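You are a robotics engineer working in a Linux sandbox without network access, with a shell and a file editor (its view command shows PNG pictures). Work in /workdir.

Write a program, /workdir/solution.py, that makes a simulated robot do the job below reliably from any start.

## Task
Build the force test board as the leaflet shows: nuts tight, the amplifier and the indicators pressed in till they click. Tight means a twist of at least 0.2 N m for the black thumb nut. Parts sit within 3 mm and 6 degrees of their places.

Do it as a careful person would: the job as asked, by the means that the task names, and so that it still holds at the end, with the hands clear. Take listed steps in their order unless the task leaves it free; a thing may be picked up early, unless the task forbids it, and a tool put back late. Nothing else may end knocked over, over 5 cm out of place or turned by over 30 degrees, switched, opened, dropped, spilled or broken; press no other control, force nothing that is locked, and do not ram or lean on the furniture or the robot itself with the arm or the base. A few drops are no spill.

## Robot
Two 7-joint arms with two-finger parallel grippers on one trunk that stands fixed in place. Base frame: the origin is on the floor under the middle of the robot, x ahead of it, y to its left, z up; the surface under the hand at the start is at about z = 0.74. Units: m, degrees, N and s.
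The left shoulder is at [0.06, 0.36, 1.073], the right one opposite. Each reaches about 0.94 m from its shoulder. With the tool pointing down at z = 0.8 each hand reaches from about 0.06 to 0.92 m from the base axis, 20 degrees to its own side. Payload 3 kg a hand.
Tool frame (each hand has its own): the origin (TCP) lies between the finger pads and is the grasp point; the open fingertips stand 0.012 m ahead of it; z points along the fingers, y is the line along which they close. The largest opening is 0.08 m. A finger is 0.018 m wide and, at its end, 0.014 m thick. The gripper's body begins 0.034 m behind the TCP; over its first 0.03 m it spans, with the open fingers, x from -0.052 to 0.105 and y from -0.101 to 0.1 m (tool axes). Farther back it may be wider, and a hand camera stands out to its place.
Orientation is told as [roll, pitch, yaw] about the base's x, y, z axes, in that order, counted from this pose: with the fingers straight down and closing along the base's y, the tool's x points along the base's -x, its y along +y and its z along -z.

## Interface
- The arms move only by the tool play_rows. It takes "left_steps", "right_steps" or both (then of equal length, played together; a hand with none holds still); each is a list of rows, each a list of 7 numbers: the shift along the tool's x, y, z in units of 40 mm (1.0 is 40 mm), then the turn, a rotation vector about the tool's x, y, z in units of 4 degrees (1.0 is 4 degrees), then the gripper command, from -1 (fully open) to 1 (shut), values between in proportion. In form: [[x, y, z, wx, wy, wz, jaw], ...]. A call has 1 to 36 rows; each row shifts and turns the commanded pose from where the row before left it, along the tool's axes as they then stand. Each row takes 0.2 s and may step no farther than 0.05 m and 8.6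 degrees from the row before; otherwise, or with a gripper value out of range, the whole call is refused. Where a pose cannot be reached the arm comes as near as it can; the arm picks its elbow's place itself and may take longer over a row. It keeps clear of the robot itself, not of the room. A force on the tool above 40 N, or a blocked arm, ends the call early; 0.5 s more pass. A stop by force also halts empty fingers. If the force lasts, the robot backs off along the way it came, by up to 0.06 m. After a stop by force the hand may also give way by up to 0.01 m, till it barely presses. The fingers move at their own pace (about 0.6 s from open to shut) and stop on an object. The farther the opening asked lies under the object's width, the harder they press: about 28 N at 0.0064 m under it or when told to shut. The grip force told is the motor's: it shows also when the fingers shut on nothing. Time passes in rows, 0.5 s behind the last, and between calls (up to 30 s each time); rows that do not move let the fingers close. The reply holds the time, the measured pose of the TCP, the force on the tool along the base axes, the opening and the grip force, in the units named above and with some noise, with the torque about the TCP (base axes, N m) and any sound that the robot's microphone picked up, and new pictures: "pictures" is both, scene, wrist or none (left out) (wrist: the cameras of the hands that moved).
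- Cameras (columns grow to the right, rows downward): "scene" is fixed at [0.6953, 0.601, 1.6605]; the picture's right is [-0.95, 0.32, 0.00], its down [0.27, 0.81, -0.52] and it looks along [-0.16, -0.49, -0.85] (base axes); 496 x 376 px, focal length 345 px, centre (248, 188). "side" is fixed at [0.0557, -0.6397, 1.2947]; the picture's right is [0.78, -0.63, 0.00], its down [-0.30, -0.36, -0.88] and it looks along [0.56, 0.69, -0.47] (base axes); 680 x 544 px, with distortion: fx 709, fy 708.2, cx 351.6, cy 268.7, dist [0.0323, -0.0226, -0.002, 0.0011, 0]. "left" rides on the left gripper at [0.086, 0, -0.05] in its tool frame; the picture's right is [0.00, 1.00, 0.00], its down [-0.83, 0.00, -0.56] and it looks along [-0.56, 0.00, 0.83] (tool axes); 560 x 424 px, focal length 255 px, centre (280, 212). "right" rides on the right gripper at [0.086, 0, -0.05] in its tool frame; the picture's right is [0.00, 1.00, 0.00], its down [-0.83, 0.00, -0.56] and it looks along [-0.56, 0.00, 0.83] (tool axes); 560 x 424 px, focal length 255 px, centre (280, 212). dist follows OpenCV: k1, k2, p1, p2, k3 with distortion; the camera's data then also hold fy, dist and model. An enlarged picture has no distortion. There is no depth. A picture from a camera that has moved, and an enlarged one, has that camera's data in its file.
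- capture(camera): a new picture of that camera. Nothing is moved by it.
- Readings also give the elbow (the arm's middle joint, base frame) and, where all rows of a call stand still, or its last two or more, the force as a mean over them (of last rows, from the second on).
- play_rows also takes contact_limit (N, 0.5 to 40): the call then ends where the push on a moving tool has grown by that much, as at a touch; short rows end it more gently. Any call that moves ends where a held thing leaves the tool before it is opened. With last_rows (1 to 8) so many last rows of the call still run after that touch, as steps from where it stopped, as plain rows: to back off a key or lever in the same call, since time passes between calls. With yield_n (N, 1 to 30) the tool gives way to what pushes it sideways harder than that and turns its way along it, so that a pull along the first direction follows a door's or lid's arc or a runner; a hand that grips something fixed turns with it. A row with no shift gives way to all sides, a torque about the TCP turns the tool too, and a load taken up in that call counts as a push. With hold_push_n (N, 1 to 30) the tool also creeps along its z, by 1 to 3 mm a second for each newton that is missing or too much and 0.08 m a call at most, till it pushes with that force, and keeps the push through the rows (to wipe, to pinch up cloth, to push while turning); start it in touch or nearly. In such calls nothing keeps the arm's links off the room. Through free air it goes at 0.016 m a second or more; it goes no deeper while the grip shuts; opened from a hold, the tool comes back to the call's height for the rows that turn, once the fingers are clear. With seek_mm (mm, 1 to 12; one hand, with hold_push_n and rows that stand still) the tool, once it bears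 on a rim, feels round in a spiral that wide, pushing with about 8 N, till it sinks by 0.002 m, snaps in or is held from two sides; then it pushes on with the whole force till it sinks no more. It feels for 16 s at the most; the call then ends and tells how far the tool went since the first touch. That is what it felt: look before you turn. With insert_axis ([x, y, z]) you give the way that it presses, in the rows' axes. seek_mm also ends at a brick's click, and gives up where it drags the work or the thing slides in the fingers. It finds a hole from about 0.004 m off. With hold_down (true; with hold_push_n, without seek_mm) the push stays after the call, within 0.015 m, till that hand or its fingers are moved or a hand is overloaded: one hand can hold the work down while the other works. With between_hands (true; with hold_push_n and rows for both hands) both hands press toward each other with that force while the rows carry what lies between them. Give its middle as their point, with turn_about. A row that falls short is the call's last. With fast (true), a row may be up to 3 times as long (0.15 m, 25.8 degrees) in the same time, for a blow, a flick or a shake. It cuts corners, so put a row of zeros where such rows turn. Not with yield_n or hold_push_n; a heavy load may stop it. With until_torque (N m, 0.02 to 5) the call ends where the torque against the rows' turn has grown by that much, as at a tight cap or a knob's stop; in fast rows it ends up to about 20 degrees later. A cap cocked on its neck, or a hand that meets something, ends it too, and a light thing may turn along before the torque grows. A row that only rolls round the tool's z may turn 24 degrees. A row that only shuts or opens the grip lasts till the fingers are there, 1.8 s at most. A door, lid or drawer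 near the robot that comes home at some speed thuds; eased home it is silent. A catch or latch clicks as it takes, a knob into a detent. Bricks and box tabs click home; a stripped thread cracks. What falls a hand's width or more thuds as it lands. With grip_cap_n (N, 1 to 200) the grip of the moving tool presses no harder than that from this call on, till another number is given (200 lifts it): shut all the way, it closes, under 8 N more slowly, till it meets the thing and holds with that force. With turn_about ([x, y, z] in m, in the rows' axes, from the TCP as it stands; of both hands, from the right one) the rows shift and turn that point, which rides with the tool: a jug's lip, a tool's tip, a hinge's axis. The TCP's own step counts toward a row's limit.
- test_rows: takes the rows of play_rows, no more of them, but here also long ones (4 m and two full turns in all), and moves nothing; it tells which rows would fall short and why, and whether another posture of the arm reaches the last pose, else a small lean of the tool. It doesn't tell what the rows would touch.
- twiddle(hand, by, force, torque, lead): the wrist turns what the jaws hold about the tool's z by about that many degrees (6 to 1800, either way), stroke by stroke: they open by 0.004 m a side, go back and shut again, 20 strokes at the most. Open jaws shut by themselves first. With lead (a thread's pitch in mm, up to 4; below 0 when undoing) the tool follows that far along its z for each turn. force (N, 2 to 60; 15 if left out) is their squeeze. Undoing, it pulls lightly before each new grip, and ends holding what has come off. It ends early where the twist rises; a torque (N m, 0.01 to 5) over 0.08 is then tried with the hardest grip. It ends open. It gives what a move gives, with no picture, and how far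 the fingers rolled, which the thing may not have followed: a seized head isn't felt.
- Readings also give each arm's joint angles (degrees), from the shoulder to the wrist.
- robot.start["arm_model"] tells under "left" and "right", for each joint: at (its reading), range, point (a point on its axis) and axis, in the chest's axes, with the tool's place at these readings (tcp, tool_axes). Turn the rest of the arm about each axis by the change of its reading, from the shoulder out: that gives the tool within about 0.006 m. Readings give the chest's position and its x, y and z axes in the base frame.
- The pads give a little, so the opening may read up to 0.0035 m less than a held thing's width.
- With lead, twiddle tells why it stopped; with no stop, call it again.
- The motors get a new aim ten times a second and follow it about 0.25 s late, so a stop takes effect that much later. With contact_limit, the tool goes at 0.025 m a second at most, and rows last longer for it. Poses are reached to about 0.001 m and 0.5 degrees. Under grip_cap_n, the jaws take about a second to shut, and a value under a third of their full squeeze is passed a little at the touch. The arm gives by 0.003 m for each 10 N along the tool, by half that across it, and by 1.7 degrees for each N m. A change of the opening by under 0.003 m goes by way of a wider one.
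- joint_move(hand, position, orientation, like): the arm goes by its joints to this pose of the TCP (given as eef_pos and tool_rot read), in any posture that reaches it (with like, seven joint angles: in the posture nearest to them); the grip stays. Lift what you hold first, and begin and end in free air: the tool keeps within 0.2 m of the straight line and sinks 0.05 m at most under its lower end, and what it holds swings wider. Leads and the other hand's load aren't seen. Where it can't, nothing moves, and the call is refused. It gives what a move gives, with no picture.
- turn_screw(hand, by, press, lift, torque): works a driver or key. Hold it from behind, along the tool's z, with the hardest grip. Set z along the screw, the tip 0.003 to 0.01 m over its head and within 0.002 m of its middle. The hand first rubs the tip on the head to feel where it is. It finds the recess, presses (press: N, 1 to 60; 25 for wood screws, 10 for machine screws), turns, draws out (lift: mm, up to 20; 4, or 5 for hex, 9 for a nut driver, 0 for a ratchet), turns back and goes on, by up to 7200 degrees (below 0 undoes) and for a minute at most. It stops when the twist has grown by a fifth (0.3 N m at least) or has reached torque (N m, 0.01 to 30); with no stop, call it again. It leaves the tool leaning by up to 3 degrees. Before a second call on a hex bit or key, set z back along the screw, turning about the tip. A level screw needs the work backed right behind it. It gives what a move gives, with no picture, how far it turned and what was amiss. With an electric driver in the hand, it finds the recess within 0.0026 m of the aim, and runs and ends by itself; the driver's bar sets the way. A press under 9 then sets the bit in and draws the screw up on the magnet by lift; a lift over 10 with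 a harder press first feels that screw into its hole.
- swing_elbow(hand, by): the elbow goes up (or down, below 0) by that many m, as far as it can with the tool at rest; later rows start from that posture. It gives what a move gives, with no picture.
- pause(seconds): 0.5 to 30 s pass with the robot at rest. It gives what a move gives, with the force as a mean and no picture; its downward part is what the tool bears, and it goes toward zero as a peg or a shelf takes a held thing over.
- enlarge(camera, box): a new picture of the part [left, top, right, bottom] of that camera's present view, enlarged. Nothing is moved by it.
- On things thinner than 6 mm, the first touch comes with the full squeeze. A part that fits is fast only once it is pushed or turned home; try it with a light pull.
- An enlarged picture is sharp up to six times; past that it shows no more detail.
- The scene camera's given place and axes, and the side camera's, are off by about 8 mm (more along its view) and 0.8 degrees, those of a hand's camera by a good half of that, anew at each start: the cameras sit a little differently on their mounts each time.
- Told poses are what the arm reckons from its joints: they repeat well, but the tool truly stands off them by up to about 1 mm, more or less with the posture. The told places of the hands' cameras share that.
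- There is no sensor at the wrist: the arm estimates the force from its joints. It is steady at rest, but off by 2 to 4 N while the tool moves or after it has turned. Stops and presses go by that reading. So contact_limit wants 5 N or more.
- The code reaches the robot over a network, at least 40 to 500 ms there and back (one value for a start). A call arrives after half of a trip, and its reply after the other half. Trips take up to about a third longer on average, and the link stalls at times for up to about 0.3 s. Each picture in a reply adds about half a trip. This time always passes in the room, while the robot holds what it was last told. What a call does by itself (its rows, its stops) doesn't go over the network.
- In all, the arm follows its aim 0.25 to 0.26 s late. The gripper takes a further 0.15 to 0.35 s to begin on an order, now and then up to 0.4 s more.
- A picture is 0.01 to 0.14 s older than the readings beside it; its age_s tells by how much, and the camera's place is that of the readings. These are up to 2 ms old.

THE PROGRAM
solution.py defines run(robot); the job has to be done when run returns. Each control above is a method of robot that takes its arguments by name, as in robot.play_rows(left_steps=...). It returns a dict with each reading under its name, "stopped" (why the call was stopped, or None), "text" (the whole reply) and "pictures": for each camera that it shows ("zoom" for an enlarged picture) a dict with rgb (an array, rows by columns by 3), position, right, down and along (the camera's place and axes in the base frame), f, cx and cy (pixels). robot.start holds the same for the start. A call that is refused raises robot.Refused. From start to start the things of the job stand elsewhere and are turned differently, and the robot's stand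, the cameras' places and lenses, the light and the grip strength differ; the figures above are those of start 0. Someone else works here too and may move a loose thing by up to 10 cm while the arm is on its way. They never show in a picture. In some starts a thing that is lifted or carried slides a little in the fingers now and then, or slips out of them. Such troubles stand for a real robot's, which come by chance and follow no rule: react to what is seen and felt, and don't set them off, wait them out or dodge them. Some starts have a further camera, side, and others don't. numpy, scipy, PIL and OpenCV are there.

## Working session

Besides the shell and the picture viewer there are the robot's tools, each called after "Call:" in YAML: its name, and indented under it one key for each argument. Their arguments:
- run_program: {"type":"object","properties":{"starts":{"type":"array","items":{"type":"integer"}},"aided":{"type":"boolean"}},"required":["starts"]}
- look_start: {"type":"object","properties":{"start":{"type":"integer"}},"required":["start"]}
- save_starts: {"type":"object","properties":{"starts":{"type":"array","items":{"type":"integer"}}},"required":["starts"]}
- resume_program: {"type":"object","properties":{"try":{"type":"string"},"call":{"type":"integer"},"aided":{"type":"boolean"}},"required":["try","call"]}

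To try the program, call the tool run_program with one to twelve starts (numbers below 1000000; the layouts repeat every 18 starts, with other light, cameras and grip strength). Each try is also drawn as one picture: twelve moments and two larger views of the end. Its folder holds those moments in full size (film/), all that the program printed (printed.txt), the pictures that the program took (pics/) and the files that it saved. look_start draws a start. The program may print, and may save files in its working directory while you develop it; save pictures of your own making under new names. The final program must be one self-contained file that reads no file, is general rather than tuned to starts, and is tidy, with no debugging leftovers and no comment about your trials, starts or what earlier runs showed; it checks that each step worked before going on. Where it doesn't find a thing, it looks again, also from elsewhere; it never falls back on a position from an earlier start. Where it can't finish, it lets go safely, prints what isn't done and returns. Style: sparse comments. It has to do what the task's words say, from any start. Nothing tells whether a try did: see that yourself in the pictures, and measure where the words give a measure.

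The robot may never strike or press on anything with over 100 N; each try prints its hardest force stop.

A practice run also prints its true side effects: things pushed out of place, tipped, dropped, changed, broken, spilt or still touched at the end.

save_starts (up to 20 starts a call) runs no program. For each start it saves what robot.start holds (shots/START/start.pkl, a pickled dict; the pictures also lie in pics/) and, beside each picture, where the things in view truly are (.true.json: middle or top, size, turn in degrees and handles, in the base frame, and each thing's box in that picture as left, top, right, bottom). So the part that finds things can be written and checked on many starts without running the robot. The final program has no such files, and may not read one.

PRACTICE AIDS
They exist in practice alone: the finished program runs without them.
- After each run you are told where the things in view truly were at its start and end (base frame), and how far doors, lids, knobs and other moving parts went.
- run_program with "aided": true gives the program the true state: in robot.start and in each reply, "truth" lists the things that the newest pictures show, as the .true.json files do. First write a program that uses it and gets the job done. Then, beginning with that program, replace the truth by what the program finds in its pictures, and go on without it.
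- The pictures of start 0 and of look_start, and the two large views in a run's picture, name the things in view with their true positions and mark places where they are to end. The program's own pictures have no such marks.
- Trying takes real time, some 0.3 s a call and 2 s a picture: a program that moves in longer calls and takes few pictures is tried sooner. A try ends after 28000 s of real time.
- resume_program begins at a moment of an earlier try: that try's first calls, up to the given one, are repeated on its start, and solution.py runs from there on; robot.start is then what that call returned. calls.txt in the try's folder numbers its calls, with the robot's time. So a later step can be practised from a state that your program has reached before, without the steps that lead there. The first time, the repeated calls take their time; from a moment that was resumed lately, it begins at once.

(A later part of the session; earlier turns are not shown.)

```bash
cd /workdir; cat src/b_shapes.py src/c_fit.py
```

```text
# ---------------------------------------------------------------- shapes (given in mm)

def spokes(count, shift=0.0):
    a = (np.arange(count) + shift) * 2 * np.pi / count
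    return np.stack([np.cos(a), np.sin(a), 0 * a], 1)


def rim(radius, z, face, centre=(0, 0), hole=False, count=None):
    """A round edge of a flat face that looks up (1) or down (-1); with face 0, a line round a barrel."""
    out = spokes(count or int(12 + radius))
    flat = 0 * out + face * UP if face else out
    return out * radius + vec(*centre, z), np.cross(UP, out), flat, flat if hole else out


def barrel(radius, heights, centre=(0, 0), count=20):
    points = np.concatenate([spokes(count) * radius + vec(*centre, z) for z in heights])
    before, after = (np.tile(spokes(count, shift), (len(heights), 1)) for shift in (-0.5, 0.5))
    return points, 0 * points, before, after


def dome(radius, z, height, count=20):
    def ball(lift, shift):
        return np.concatenate([spokes(count, shift) * np.cos(a) + UP * np.sin(a)
                               for a in np.radians(np.arange(5) * 18 + 9 + lift)])
    size = vec(radius, radius, height)
    points = np.tile(ball(0, 0) * size + z * UP, (2, 1))
    return (points, 0 * points, unit(np.concatenate([ball(0, -0.5), ball(-9, 0)]) / size),
            unit(np.concatenate([ball(0, 0.5), ball(9, 0)]) / size))


def block(half, z=0.0, spacing=5.0, top_only=False):
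    rows = []
    for k, a, b in itertools.product(range(3), (-1, 1), (-1, 1)):
        along, u, v = np.roll(np.eye(3), -k, 0)
        if top_only and (a * u + b * v)[2] <= 0:
            continue
        count = max(1, int(2 * half[k] / spacing))
        for t in (np.arange(count) + 0.5) * 2 / count - 1:
            rows.append(((t * along + a * u + b * v) * half + z * UP, along, a * u, b * v))
    return tuple(np.array(column) for column in zip(*rows))


def strokes(face, *lines, count=6):
    """Straight edges that show from the side that face points to."""
    a, b = np.repeat(np.array(lines, float), count, 0).transpose(1, 0, 2)
    t = np.resize((np.arange(count) + 0.5) / count, len(a))[:, None]
    face = np.tile(face, (len(a), 1))
    return a + t * (b - a), unit(b - a), face, face


def washer(radius, half, bore):
    return (rim(radius, half, 1), rim(radius, -half, -1), barrel(radius, (-half / 2, half / 2)),
            rim(bore, half, 1, hole=True), rim(bore, -half, -1, hole=True))


class Shape:
    """Short pieces of a thing's edges, each between two faces; plates hide what lies behind them."""

    def __init__(self, *groups, plates=()):
        points, self.along, self.before, self.after = (np.concatenate(column) for column in zip(*groups))
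        self.points = points * MM
        self.smooth = ~self.along.any(1)
        self.bulge = unit(self.before + self.after) * self.smooth[:, None]
        self.plates = [(z * MM, vec(x, y) * MM, power) for z, x, y, power in plates]

    def visible(self, eyes):
        a, b = (eyes @ n.T > (n * self.points).sum(1) for n in (self.before, self.after))
        which, piece = np.nonzero(np.where(self.smooth, a != b, a | b))
        for z, half, power in self.plates:
            point = self.points[piece]
            sight = eyes[which] - point
            t = (z - point[:, 2]) / (sight[:, 2] + 1e-12)
            hit = (point[:, :2] + t[:, None] * sight[:, :2]) / half
            free = (t < 1e-4) | ((hit ** power).sum(1) > 1)
            which, piece = which[free], piece[free]
        return which, piece


STUDS = [(0, -95), (0, 95)]
LAMP_HOLES = [(-12, 0), (-12, 54), (12, 27), (12, -27), (-12, -54)]
PINS = [(0, -15), (0, 15)]

OPEN_PADS_SHAPE = Shape(*(strokes(unit(CAMERA.p), [(9, 41 * s, 9.9), (9, 51 * s, 9.9)],
                                  [(-8.4, 41 * s, -5.2), (-8.4, 47 * s, -5.2)], [(9, 42 * s, -5.2), (9, 48 * s, -5.2)],
                                  [(9, 49.3 * s, -4), (9, 49.3 * s, 9)], [(-7.5, 48 * s, -5.2), (8, 48 * s, -5.2)])
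                          for s in (-1, 1)))
PANEL_SHAPE = Shape(block((27.4, 119.9, 4), spacing=10),
                    *(rim(4.6, 4, 1, c, hole=True) for c in STUDS),
                    *(rim(4.05, 4, 1, c, hole=True) for c in LAMP_HOLES))
BASE_SHAPE = Shape(block((39.6, 124.7, 1), -1, spacing=10, top_only=True),
                   block((12, 26, 4), 4, spacing=4, top_only=True),
                   *(rim(3.6, 8, 1, c, hole=True, count=10) for c in PINS),
                   *(barrel(3.8, range(38, 60, 3), c) for c in STUDS))
DAMPER_SHAPE = Shape(*washer(18.9, 4.5, 4.5))
CELL_SHAPE = Shape(*washer(17, 7.5, 4.5), rim(17, 3.9, 0), rim(17, -3.9, 0))
SPACER_SHAPE = Shape(*washer(11.9, 4.1, 4.5))
NUT_SHAPE = Shape(rim(13.7, 6.65, 1), rim(13.7, -2.6, -1), barrel(13.7, (-0.5, 4.5)), rim(4.4, 6.65, 1, hole=True),
                  rim(9, -6.8, -1), barrel(9, [-5]), rim(4.4, -6.8, -1, hole=True), plates=[(-2.6, 13.7, 13.7, 2)])
LAMP_SHAPE = Shape(dome(6.9, 6.4, 5), barrel(6.9, (-2.5, -0.5, 1.5, 3.5, 5.4)), rim(6.9, -3.5, -1),
                   barrel(3.6, (-9, -7, -5)), rim(2.4, -11, -1, count=10), plates=[(-3.5, 6.9, 6.9, 2)])
AMPLIFIER_SHAPE = Shape(block((14.4, 25.2, 8.75), 3.75, spacing=4), *(barrel(2.8, (-10.5, -8.5, -6.5), c) for c in PINS),
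                        *(rim(2.2, -12.5, -1, c, count=8) for c in PINS), plates=[(-5, 14.4, 25.2, 20)])
LEAFLET_SHAPE = Shape(strokes(-EX, [(0, -210, 4.5), (0, 210, 4.5)], *([(0, y, 4.5), (0, y, 120)] for y in (-210, 210)),
                              *([(0, -185, z), (0, -12, z)] for z in (19, 29.5, 69, 79)),
                              *([(0, y, 19), (0, y, 79)] for y in (-188, -8.5)), count=12),
                      *([a @ turn(EY, 90) for a in rim(9, 0, 1, (49.5, y))] for y in (-170.5, -31)))


# ---------------------------------------------------------------- fitting shapes to the edges in pictures

class Edges:
    """The sharp edges of a picture, looked up by place and direction."""
    BINS = 8

    def __init__(self, rgb):
        r, g, b = cv2.split(np.log(rgb.astype(np.float32) + 40))
        xx = xy = yy = 0
        for channel, blur in (((r + g + b) / 3, 1.0), (0.8 * (r - g), 1.4), (0.6 * (b - (r + g) / 2), 1.4)):
            channel = cv2.GaussianBlur(channel, (0, 0), blur)
            gx, gy = (cv2.Scharr(channel, cv2.CV_32F, *d, scale=1 / 32) for d in ((1, 0), (0, 1)))
            xx, xy, yy = xx + gx * gx, xy + gx * gy, yy + gy * gy
        size = np.sqrt((xx + yy) / 2 + np.hypot((xx - yy) / 2, xy))
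        way = 0.5 * np.arctan2(2 * xy, xx - yy)
        floor = max(2.0 * float(np.median(size)), 0.006)
        size = np.maximum(size - 0.7 * cv2.GaussianBlur(size, (0, 0), 3), 0)
        gx, gy = (np.int16(np.minimum(size / floor, 300) * 100 * f(way)) for f in (np.cos, np.sin))
        found = cv2.Canny(gx, gy, 100, 180, L2gradient=True)
        _, labels, stats, _ = cv2.connectedComponentsWithStats(found)
        rows, columns = np.nonzero((found > 0) & (stats[:, cv2.CC_STAT_AREA] >= 8)[labels])
        way, peak = way[rows, columns], size[rows, columns]
        self.pixels = np.zeros((len(rows) + 1, 2))
        self.strength = np.append(np.minimum(1, peak / (2.5 * floor)), 0)
        if len(rows):
            pixels, across = np.stack([columns, rows], 1), np.stack([np.cos(way), np.sin(way)], 1)
            low, high = (ndimage.map_coordinates(size, (pixels + s * across).T[::-1], order=1) for s in (-1, 1))
            offset = np.clip(0.5 * (high - low) / np.maximum(2 * peak - low - high, 1e-6), -0.7, 0.7)
            self.pixels[:-1] = pixels + offset[:, None] * across
        self.nearest = np.full((self.BINS, *size.shape), len(rows), np.min_scalar_type(len(rows)))
        for k in range(self.BINS):
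            chosen = np.flatnonzero(np.cos(2 * (way - k * np.pi / self.BINS)) > 0.7)
            if len(chosen):
                blank = np.ones(size.shape, np.uint8)
                blank[rows[chosen], columns[chosen]] = 0
                _, label = cv2.distanceTransformWithLabels(blank, cv2.DIST_L2, 5, labelType=cv2.DIST_LABEL_PIXEL)
                self.nearest[k] = chosen[label - 1]

    def match(self, pixels, across):
        k = np.rint(np.arctan2(across[:, 1], across[:, 0]) * self.BINS / np.pi).astype(int) % self.BINS
        index = self.nearest[k, np.rint(pixels[:, 1]).astype(int), np.rint(pixels[:, 0]).astype(int)]
        return self.pixels[index], self.strength[index]


Matches = namedtuple("Matches", "which piece lever normal seen miss gap weight strength")


def matches(shape, view, p, R):
    """For each visible piece of the shape at each of the poses, the nearest like edge in the picture."""
    which, piece = shape.visible(np.einsum("nji,nj->ni", R, view.eye.p - p))
    to_eye = (view.eye.R.T @ R)[which]
    lever = np.einsum("nij,nj->ni", to_eye, shape.points[piece])
    point = lever + ((p - view.eye.p) @ view.eye.R)[which]
    pixels = view.centre + view.f * point[:, :2] / np.maximum(point[:, 2:], 1e-3)
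    keep = view.inside(pixels, 2)
    keep[keep] = ~view.hidden[tuple(pixels[keep].astype(int).T[::-1])]
    which, piece, to_eye, lever, point, pixels = (a[keep] for a in (which, piece, to_eye, lever, point, pixels))
    smooth, sight = shape.smooth[piece], unit(point)
    way = np.einsum("nij,nj->ni", to_eye, (shape.along + shape.bulge)[piece])
    normal = np.where(smooth[:, None], way - sight * (way * sight).sum(1, keepdims=True), np.cross(sight, way))
    weight = norm(normal)
    normal = unit(normal)
    seen, strength = view.edges.match(pixels, normal)
    gap = (seen - pixels) * point[:, 2:] / view.f
    return Matches(which, piece, lever, normal, seen, (gap * normal[:, :2]).sum(1),
                   np.maximum(np.hypot(*gap.T) - 0.7 * point[:, 2] / view.f, 0), weight, strength)


def stiffness(shift, spin, frame=np.eye(3)):
    """How firmly a fit keeps to its first pose, from the leeway (mm, degrees) along the frame's axes."""
    leeway = np.concatenate([np.broadcast_to(shift, 3) * MM, np.radians(np.broadcast_to(spin, 3))])
    axes = np.kron(np.eye(2), frame)
    return axes @ np.diag(leeway ** -2.0) @ axes.T


Fit = namedtuple("Fit", "pose score")


def fit(shape, views, poses, firm, reach=5.0, fine=0.35):
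    """Pulls each first pose onto the edges that lie within reach (mm); gives the best fits first."""
    p, R = Pose.stack(poses)
    first_p, first_R = p, R
    widths = np.concatenate([np.geomspace(reach, fine, 9), [fine] * 4]) * MM
    for step, width in enumerate(widths):
        count = len(p)
        normal, pull = np.zeros((count, 6, 6)), np.zeros((count, 6))
        support, total = np.zeros(count), np.full(count, 3.0)
        for view in views:
            m = matches(shape, view, p, R)
            weight = m.weight * m.strength / (1 + (m.gap / width) ** 2) ** 2
            rows = np.hstack([m.normal @ view.eye.R.T, np.cross(m.lever, m.normal) @ view.eye.R.T])
            gather = sparse.csr_matrix((weight, (m.which, np.arange(len(weight)))), (count, len(weight)))
            normal += (gather @ (rows[:, :, None] * rows[:, None]).reshape(-1, 36)).reshape(-1, 6, 6)
            pull += gather @ (rows * m.miss[:, None])
            support += np.bincount(m.which, weight, count)
            total += np.bincount(m.which, m.weight, count)
        strayed = np.hstack([p - first_p, Rotation.from_matrix(R @ first_R.transpose(0, 2, 1)).as_rotvec()])
        score = support / total
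        if step == len(widths) - 1:
            return [Fit(Pose(p[k], R[k]), float(score[k])) for k in np.argsort(-score)]
        noise = (2 * width) ** 2
        change = np.linalg.solve(normal / noise + firm + stiffness(width / MM * 2, 20),
                                 (pull / noise - strayed @ firm)[..., None])[..., 0]
        p, R = p + change[:, :3], Rotation.from_rotvec(change[:, 3:]).as_matrix() @ R
        if step >= 2:
            keep = np.argsort(-score)[:max(12, int(0.62 * count))]
            p, R, first_p, first_R = p[keep], R[keep], first_p[keep], first_R[keep]


# ---------------------------------------------------------------- finding the panel, truing a camera

def find_panel(view, top):
    """The panel, known by its pattern of seven holes, if it lies flat with its top near that height."""
    grey = cv2.GaussianBlur(np.log(view.rgb.mean(2, dtype=np.float32) + 20), (0, 0), 0.8)
    disc = cv2.getStructuringElement(cv2.MORPH_ELLIPSE, (19, 19))
    dark = cv2.morphologyEx(grey, cv2.MORPH_BLACKHAT, disc)
    _, _, stats, centres = cv2.connectedComponentsWithStats(np.uint8(dark > 0.35))
    spots = view.on_level(centres[1:], top)
    sizes = np.sqrt(stats[1:, cv2.CC_STAT_AREA]) / [view.scale(spot) for spot in spots]
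    spots = spots[(sizes > 3 * MM) & (sizes < 12 * MM)]
    pattern = np.array([(*hole, 0) for hole in STUDS + LAMP_HOLES]) * MM
    span = norm(pattern[1] - pattern[0])
    best = None
    for a, b in itertools.permutations(spots, 2):
        if abs(norm(b - a) / span - 1) < 0.06:
            pose = Pose((a + b) / 2, turn(UP, heading(b - a) - 90))
            misses = norm(pose.map(pattern * norm(b - a) / span)[:, None] - spots).min(1)
            if misses.max() < 3.5 * MM and (best is None or misses.sum() < best[0]):
                best = misses.sum(), pose.shifted((pose.p - view.eye.p) * (span / norm(b - a) - 1) - 4 * MM * UP)


def edge_pairs(shape, view, pose, spread):
    """The shape's points and the edge pixels that they fall on, if the view shows it near that pose."""
    tries = [pose.shifted(spread * MM * way) for way in (*spokes(6), UP, -UP, 0 * UP)]
    best = fit(shape, [view], tries, stiffness(3 * spread, spread / 3), reach=spread, fine=0.5)[0]
    m = matches(shape, view, best.pose.p[None], best.pose.R[None])
    good = (m.gap < 0.8 * MM) & (m.strength > 0)
    if best.score < 0.5 or good.sum() < 40:
        return []
    return [(view, shape.points[m.piece[good]], m.seen[good], unit(m.normal[good, :2]))]


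def calibrate(views, panel, own_view):
    """The camera's true seat on the hand and the panel's pose, from views of the panel and of the open fingers."""
    def panel_at(x):
        return Pose(panel.p + x[6:9], rotation(x[9] * UP) @ panel.R)

    def misses(x):
        rows = [0.1 * x[:6] / vec(*[5 * MM] * 3, *[0.01] * 3)]
        for view, points, seen, across in pairs:
            view.remount(x[:6])
            pose, trust = (view.tool, 4.0) if view is own_view else (panel_at(x), 1.0)
            rows.append(trust * ((view.project(pose.map(points)) - seen) * across).sum(1) / view.scale(pose.p) / MM)
        return np.concatenate(rows)

    pairs = [pair for view in views for pair in edge_pairs(PANEL_SHAPE, view, panel, 6)]
    if len(pairs) < 3:
        raise Trouble("the panel shows in too few views")
    x = least_squares(misses, np.zeros(10), loss="soft_l1", f_scale=0.5, x_scale=MM).x
    own_view.remount(x[:6])
    pairs += edge_pairs(OPEN_PADS_SHAPE, own_view, own_view.tool, 2)
    x = least_squares(misses, x, loss="soft_l1", f_scale=0.5, x_scale=MM).x
    if np.percentile(np.abs(misses(x)), 85) > 1.8:
        raise Trouble("the views of the panel don't agree")
    return x[:6], panel_at(x)
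```

```bash
cd /workdir; cat src/d_world.py src/e_see.py
```

```text
# ---------------------------------------------------------------- the kit and the room round it

class Kind:
    """A kind of part; all in mm.

    The fingers hold it on its band of heights, across one of its widths (by the tool's yaw). Over the base its middle
    first meets the board at the height touch, may be let go at entry, and ends at seat.
    """

    def __init__(self, name, shape, tint, band, widths, places, touch, entry, seat, turns=24, flips=False):
        self.name, self.shape, self.tint, self.band, self.widths = name, shape, tint, band, widths
        self.seats = [at(x, y, seat) for x, y in places]
        self.touch, self.entry = (touch - seat) * MM, (entry - seat) * MM
        self.round, self.flips = turns > 2, flips
        self.radius = float(norm(shape.points).max())
        spins = np.array([turn(EY, flip) @ turn(UP, 360 / turns * k) for flip in (0, 180)[:1 + flips] for k in range(turns)])
        self.likenesses = Pose(np.zeros((len(spins), 3)), spins)


AMPLIFIER = Kind("amplifier", AMPLIFIER_SHAPE, "green", (-4, 12), {90: 29.5, 0: 51.5}, [(0, 0)], 22, 19, 15.5, turns=2)
DAMPER = Kind("rubber damper", DAMPER_SHAPE, "black", (-4.5, 4.5), {0: 38}, STUDS, 67.5, 52, 6.5, flips=True)
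CELL = Kind("load cell", CELL_SHAPE, "blue", (-7.5, 7.5), {0: 34}, STUDS, 70.5, 54, 19.5, flips=True)
SPACER = Kind("brass spacer", SPACER_SHAPE, "brass", (-4.1, 4.1), {0: 24}, STUDS, 67, 52, 32, flips=True)
PANEL = Kind("panel", PANEL_SHAPE, None, (-4, 4), {90: 55, -90: 55}, [(0, 0)], 66.5, 44, 40.5, turns=1)
NUT = Kind("thumb nut", NUT_SHAPE, "black", (-2.6, 6.6), {0: 27.4}, STUDS, 69.5, 61, 51.5)
GREEN_LAMP = Kind("green indicator", LAMP_SHAPE, "green", (-3.5, 6), {0: 14}, LAMP_HOLES[:1], 55.5, 52.5, 48)
RED_LAMP = Kind("red indicator", LAMP_SHAPE, "red", (-3.5, 6), {0: 14}, LAMP_HOLES[1:], 55.5, 52.5, 48)
SMALL_KINDS = AMPLIFIER, DAMPER, CELL, SPACER, NUT, GREEN_LAMP, RED_LAMP

Part = namedtuple("Part", "kind pose score")

TABLE_LEVEL, TRAY_LEVEL = -20.5, -10.5
PANEL_REST = at(125, 0, 5.5)
LEAFLET_LEAN = turn(EY, 28.5)


def slab(x, y, half_x, half_y, top):
    return np.array([(x + a * half_x, y + b * half_y, top) for a in (-1, 1) for b in (-1, 1)]) * MM


def post(x, y, radius, top):
    return (spokes(12) * radius + vec(x, y, top)) * MM


TRAY_SOLIDS = [slab(45, 0, 130, 389, TRAY_LEVEL), slab(-10, -193.5, 12, 26, -2.5), slab(0, 0, 15, 133, 0),
               *(slab(0, y, 48, 10, 0) for y in (-100, 100)),
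               *(slab(125, y, 27, 10, 1.5) for y in (-68, 68)),
               *(post(104.3, -174.4 - 42.6 * k, 10, -0.5) for k in range(5)),
               *(post(-10, y, 3, -5) for y in (-338, -273.5)),
               *(post(x, y, 3, -5) for x in (-5, 100.5) for y in (190, 265, 335))]
BASE_SOLIDS = [slab(0, 0, 40, 125, 1.5), slab(0, 0, 12, 26, 9.5), *(post(x, y, 4, 62.5) for x, y in STUDS)]
FENCE_SOLIDS = [slab(0, y, 450, 100, 230) for y in (-680, 680)]


def leaflet_solids(foot):
    steps = np.arange(0, 340, 3)
    return [foot.map(slab(x + 100, 0, 100, 211, z + 2)) for x, z in zip(steps * LEAFLET_LEAN[0, 2], (steps + 3) * LEAFLET_LEAN[2, 2])]


def skin(x, y, z, spacing):
    """Points on the faces of the box with these ranges (mm)."""
    axes = [np.linspace(*span, int(np.ceil(abs(span[1] - span[0]) / spacing)) + 1) for span in (x, y, z)]
    grid = np.stack(np.meshgrid(*axes, indexing="ij"), -1)
    outside = np.ones(grid.shape[:3], bool)
    outside[1:-1, 1:-1, 1:-1] = False
    return grid[outside] * MM


def finger_points(inner, outer):
    """The room that the fingers sweep between two openings."""
    a, b = inner / 2 / MM, outer / 2 / MM
    one = np.vstack([skin((-9, 9), (a, b + 14.5), (-5.5, 12), 6), skin((-10.5, 10.5), (a + 8, b + 26), (-34, -5.5), 8)])
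    return np.vstack([one, one * vec(1, -1, 1)])


BODY_POINTS = np.vstack([skin((-15, 15), (-102, 102), (-40, -34), 14), skin((-20, 20), (-102, 102), (-51, -50), 14),
                         skin((-27, 27), (-102, 102), (-112, -66), 18), skin((-53, -30), (-32, 32), (-83, -45), 14),
                         skin((28, 80), (-6, 6), (-95, -76), 14),
                         skin((-12, 12), (-12, 12), (-12, 12), 12) @ turn(EY, -34).T + vec(93, 0, -66) * MM,
                         *((spokes(18) * 48 - z * UP) * MM for z in range(112, 260, 18))])


class Terrain:
    """The heights of things round the board, on a millimetre grid."""

    def __init__(self, corner, height):
        self.corner, self.height, self.widened = corner, height, {}

    @staticmethod
    def table(board):
        return Terrain(board.p[:2] - vec(0.45, 0.7), np.full((900, 1400), board.p[2] + TABLE_LEVEL * MM, np.float32))

    def plus(self, solids):
        height = self.height.copy()
        for points in solids:
            cells = np.clip(np.rint((points[:, :2] - self.corner) / MM), 0, np.array(height.shape) - 1).astype(np.int32)
            (x0, y0), (x1, y1) = cells.min(0), cells.max(0) + 1
            cover = np.zeros((x1 - x0, y1 - y0), np.float32)
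            cv2.fillConvexPoly(cover, cv2.convexHull(np.int32(cells[:, ::-1] - (y0, x0))), float(points[:, 2].max()))
            np.maximum(height[x0:x1, y0:y1], cover, out=height[x0:x1, y0:y1])
        return Terrain(self.corner, height)

    def holds(self, place):
        """Whether that place lies in the part of the table that the hands work on."""
        return bool(np.all(np.abs(place[:2] - self.corner - vec(0.47, 0.7)) < vec(0.32, 0.56)))

    def above(self, points, margin=0):
        """How far the points lie over the highest thing within that margin (mm) of them."""
        if margin not in self.widened:
            self.widened[margin] = cv2.dilate(self.height, np.ones((2 * margin + 1,) * 2, np.uint8))
        x, y = (np.clip(((points[..., k] - self.corner[k]) / MM + 0.5).astype(np.int32), 0, self.height.shape[k] - 1)
                for k in (0, 1))
        return points[..., 2] - self.widened[margin][x, y]

    def gaps(self, poses, points, *margins):
        """For each margin and pose, the least height of these points of the tool over the terrain."""
        gaps = np.empty((len(margins), len(poses.p)))
        for first in range(0, len(poses.p), 200):
            placed = poses.take(slice(first, first + 200)).map(points)
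            gaps[:, first:first + 200] = [self.above(placed, margin).min(1) for margin in margins]
        return gaps

    def crowding(self, poses, fingers):
        """0 for a hand with room round it, more where it is tight, infinite where it would touch."""
        cost = np.full(len(poses.p), np.inf)
        close, wide = self.gaps(poses, fingers, 2, 7) / MM
        free = np.flatnonzero(close > 1.8)
        body_close, body_wide = self.gaps(poses.take(free), BODY_POINTS, 7, 18) / MM
        tight = (0.6 * np.clip(3.5 - close[free], 0, 2) + 0.25 * np.clip(1.8 - wide[free], 0, 5)
                 + 0.2 * np.clip(10 - body_close, 0, 8) + 0.05 * np.clip(12 - body_wide, 0, 25))
        cost[free] = np.where(body_close > 3, tight, np.inf)
        return cost

    def airy(self, poses, points):
        """Whether the tool, with these points beside its body, keeps well away from everything."""
        return self.gaps(poses, np.vstack([points, BODY_POINTS]), 18)[0] > 15 * MM

    def rest(self, shape, pose):
        """That pose, lowered or raised till the shape rests on the terrain."""
        return pose.shifted(UP * (0.3 * MM - self.above(pose.map(shape.points)).min()))

    def first_hit(self, eye, ray, lift):
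        """Where a ray comes down to that height over the terrain."""
        points = eye + np.arange(0.05, 0.8, 2 * MM)[:, None] * ray
        return points[np.argmax(self.above(points) < lift)]


# ---------------------------------------------------------------- finding the parts

LEAFLET_PRINT = np.array([(0, -215, 12), (0, 215, 12), (0, 215, 345), (0, -215, 345)]) * MM
OPEN_FINGERS = finger_points(0.08, 0.08)
LEAST_TINT = {"red": 0.25, "green": 0.25, "brass": 0.15, "blue": 0.02, "black": 0.2}


def tint_mask(view, tint):
    r, g, b = cv2.split(np.log(cv2.GaussianBlur(view.rgb, (0, 0), 0.8).astype(np.float32) + 12))
    red, blue = r - g, b - (r + g) / 2
    if tint == "black":
        light = (r + g + b) / 3
        size = int(0.05 * view.f / 0.25) | 1
        dark = cv2.morphologyEx(light, cv2.MORPH_BLACKHAT, np.ones((size, size), np.uint8))
        return (dark > 0.3) & (light < np.percentile(light[::4, ::4], 75) - 0.95) & (np.hypot(red, blue) < 0.3)
    return {"red": red > 0.5, "green": (red < -0.3) & (blue < 0.2), "brass": (blue < -0.4) & (np.abs(red - 0.15) < 0.25),
            "blue": blue > 0.36, "any": np.hypot(red, blue - 0.05) > 0.27}[tint]


def outline(view, *clouds, grow=0):
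    """The pixels that these convex clouds of points cover."""
    mask = np.zeros(view.rgb.shape[:2], np.uint8)
    for points in clouds:
        pixels = np.clip(view.project(points), -5000, 5000)
        cv2.fillConvexPoly(mask, cv2.convexHull(np.int32(np.rint(pixels))), 1)
    return cv2.dilate(mask, np.ones((2 * grow + 1,) * 2, np.uint8)) > 0


def own_fingers(view):
    return outline(view, *np.split(view.tool.map(OPEN_FINGERS), 2), grow=4)


def large_patches(view, mask):
    _, labels, stats, _ = cv2.connectedComponentsWithStats(np.uint8(mask))
    return mask & (stats[:, cv2.CC_STAT_AREA] > 2600)[labels]


def shows(view, mask, points):
    """Whether the points fall on the picture, and on the mask."""
    pixels = np.rint(view.project(points))
    inside = view.inside(pixels)
    u, v = np.moveaxis(np.where(inside[..., None], pixels, 0).astype(np.int32), -1, 0)
    return inside, inside & mask[v, u]


def find_leaflet(views, tray):
    """The middle of the foot of the leaflet, which leans behind the tray."""
    guesses = [tray @ at(x, y, TABLE_LEVEL, turn(UP, yaw) @ LEAFLET_LEAN)
               for x in range(195, 260, 8) for y in range(-110, 111, 10) for yaw in range(-6, 7, 4)]
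    best = fit(LEAFLET_SHAPE, views, guesses, stiffness((30, 30, 0.5), (0.3, 0.3, 5)), fine=1.0)[0]
    if best.score < 0.5:
        raise Trouble("the leaflet doesn't show")
    return Pose(best.pose.p, best.pose.R @ LEAFLET_LEAN.T)


def tall_things(views, tray):
    """Columns round the large coloured things beside the tray, carved out by all the views."""
    solids = []
    masks = [(large_patches(view, tint_mask(view, "any")), own_fingers(view)) for view in views]
    for sign in (-1, 1):
        grid = np.mgrid[-250:250:5, 400:590:5, 40:270:10].transpose(1, 2, 3, 0) * vec(1, sign, 1)
        points = tray.map(grid * MM)
        votes, free = np.zeros(grid.shape[:3], int), np.zeros(grid.shape[:3], bool)
        for view, (coloured, hidden) in zip(views, masks):
            seen, taken = shows(view, ndimage.binary_closing(np.pad(coloured, 4, "edge"), iterations=3)[4:-4, 4:-4], points)
            votes += taken
            free |= seen & ~taken & ~shows(view, hidden, points)[1]
        tops = (grid[..., 2] * ((votes > 1) & ~free)).max(2)
        solids += [tray.map(slab(*grid[i, j, 0, :2], 3, 3, tops[i, j] + 10)) for i, j in zip(*np.nonzero(tops))]
    return solids


def sightings(view, tint, ground, leaflet):
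    """Places where the view shows a patch of that tint, with the patches' sizes."""
    mask = tint_mask(view, tint) & ~own_fingers(view) & ~outline(view, leaflet.map(LEAFLET_PRINT @ LEAFLET_LEAN.T))
    if tint == "black":
        share = cv2.GaussianBlur(np.float32(mask), (0, 0), 5)
        mask = (share > 0.5) & (share > cv2.dilate(share, np.ones((15, 15), np.uint8)) - 0.08)
    else:
        mask &= ~large_patches(view, mask)
    _, _, stats, centres = cv2.connectedComponentsWithStats(np.uint8(mask))
    for area, centre in zip(stats[1:, cv2.CC_STAT_AREA], centres[1:]):
        ray = view.rays(centre)
        place = ground.first_hit(view.eye.p, ray, 8 * MM)
        if area >= 10 and view.inside(centre, 6) and ground.holds(place):
            yield place + (tint == "blue") * 12 * MM * square_to(ray, UP), np.sqrt(area) / view.scale(place)


def guesses(kind, pose):
    if kind is PANEL:
        return jostled(pose, 4, 2, 40)
    tilts = [rotation(way * np.radians(tilt)) for tilt in range(0, 91 if kind.flips else 181, 30)
             for way in spokes(max(1, round(11 * np.sin(np.radians(tilt)))))]
    if kind.round:
        return [Pose(pose.p + 0.45 * kind.radius * way, R) for R in tilts for way in (*spokes(5), 0 * UP)]
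    return [Pose(pose.p, R @ turn(UP, yaw)) for R in tilts for yaw in range(0, 180, 22)]


def jostled(pose, shift, spin, count):
    """The pose and some others round it, about that many mm and degrees off."""
    steps = np.random.default_rng(0).normal(size=(count, 2, 3))
    return [pose] + [Pose(pose.p + shift * MM * a, rotation(np.radians(spin) * b) @ pose.R) for a, b in steps]


def squared(kind, pose):
    """The same pose of a round part with its y axis level."""
    return pose @ at(0, 0, 0, turn(UP, heading(pose.R[2]))) if kind.round else pose


def levelled(pose):
    """The nearest pose with one of the axes upright."""
    k = np.argmax(np.abs(pose.R[2]))
    return Pose(pose.p, rotation(swing(pose.R[:, k] * np.sign(pose.R[2, k]), UP)) @ pose.R)


def tint_share(kind, views, pose):
    masks = ((tint_mask(view, kind.tint), outline(view, pose.map(kind.shape.points))) for view in views)
    return max((tinted & covered).sum() / (covered.sum() + 1) for tinted, covered in masks)


def recognise(kind, views, near, ground):
    """The likeliest pose of such a part lying near that one; its score is 0 if the tint is wrong."""
    def rating(found):
        hover = ground.above(found.pose.map(kind.shape.points)).min() / MM
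        return found.score - 0.025 * np.clip(abs(hover) - 2, 0, 6)

    fits = fit(kind.shape, views, guesses(kind, near), stiffness(30, 90), fine=0.45)
    again = [pose for found in fits[::2] for pose in jostled(found.pose, 1.2, 10, 6)]
    best = max(fits + fit(kind.shape, views, again, stiffness(30, 90), reach=2.5, fine=0.45), key=rating)
    pose = squared(kind, best.pose)
    if angle_apart(levelled(pose).R, pose.R) < 12:
        level = fit(kind.shape, views, [levelled(pose)], stiffness(3, (0.01, 0.01, 5)), reach=2, fine=0.45)[0]
        if level.score > best.score - 0.15:
            resting = ground.rest(kind.shape, level.pose)
            pose = resting if norm(resting.p - level.pose.p) < 2.5 * MM else level.pose
    tinted = kind.tint is None or tint_share(kind, views, pose) > LEAST_TINT[kind.tint]
    return Part(kind, pose, rating(best) * tinted)


def find_parts(views, ground, leaflet):
    """All that may be a loose part in these wide views, the likeliest first."""
    hidden, parts = [own_fingers(view) for view in views], []
    for tint in LEAST_TINT:
        seen = [found for view in views for found in sightings(view, tint, ground, leaflet)]
        while seen:
            near = [norm(place - seen[0][0]) < 16 * MM for place, _ in seen]
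            place, size = (np.median(column, 0) for column in zip(*itertools.compress(seen, near)))
            seen = [found for found, taken in zip(seen, near) if not taken]
            good = [view for view, mask in zip(views, hidden) if np.subtract(*np.int8(shows(view, mask, place)))]
            good = sorted(good, key=lambda view: -view.scale(place))[:4]
            kinds = [kind for kind in SMALL_KINDS if kind.tint == tint and (tint != "green" or kind.round == (size < 24 * MM))]
            parts += [recognise(kind, good, Pose(place, np.eye(3)), ground) for kind in kinds if good]
    return distinct(part for part in parts if part.score > 0.25)


def distinct(parts):
    kept = []
    for part in sorted(parts, key=lambda part: -part.score):
        if all(norm(part.pose.p - other.pose.p) > 1.2 * min(part.kind.radius, other.kind.radius) for other in kept):
            kept.append(part)
    return kept
```

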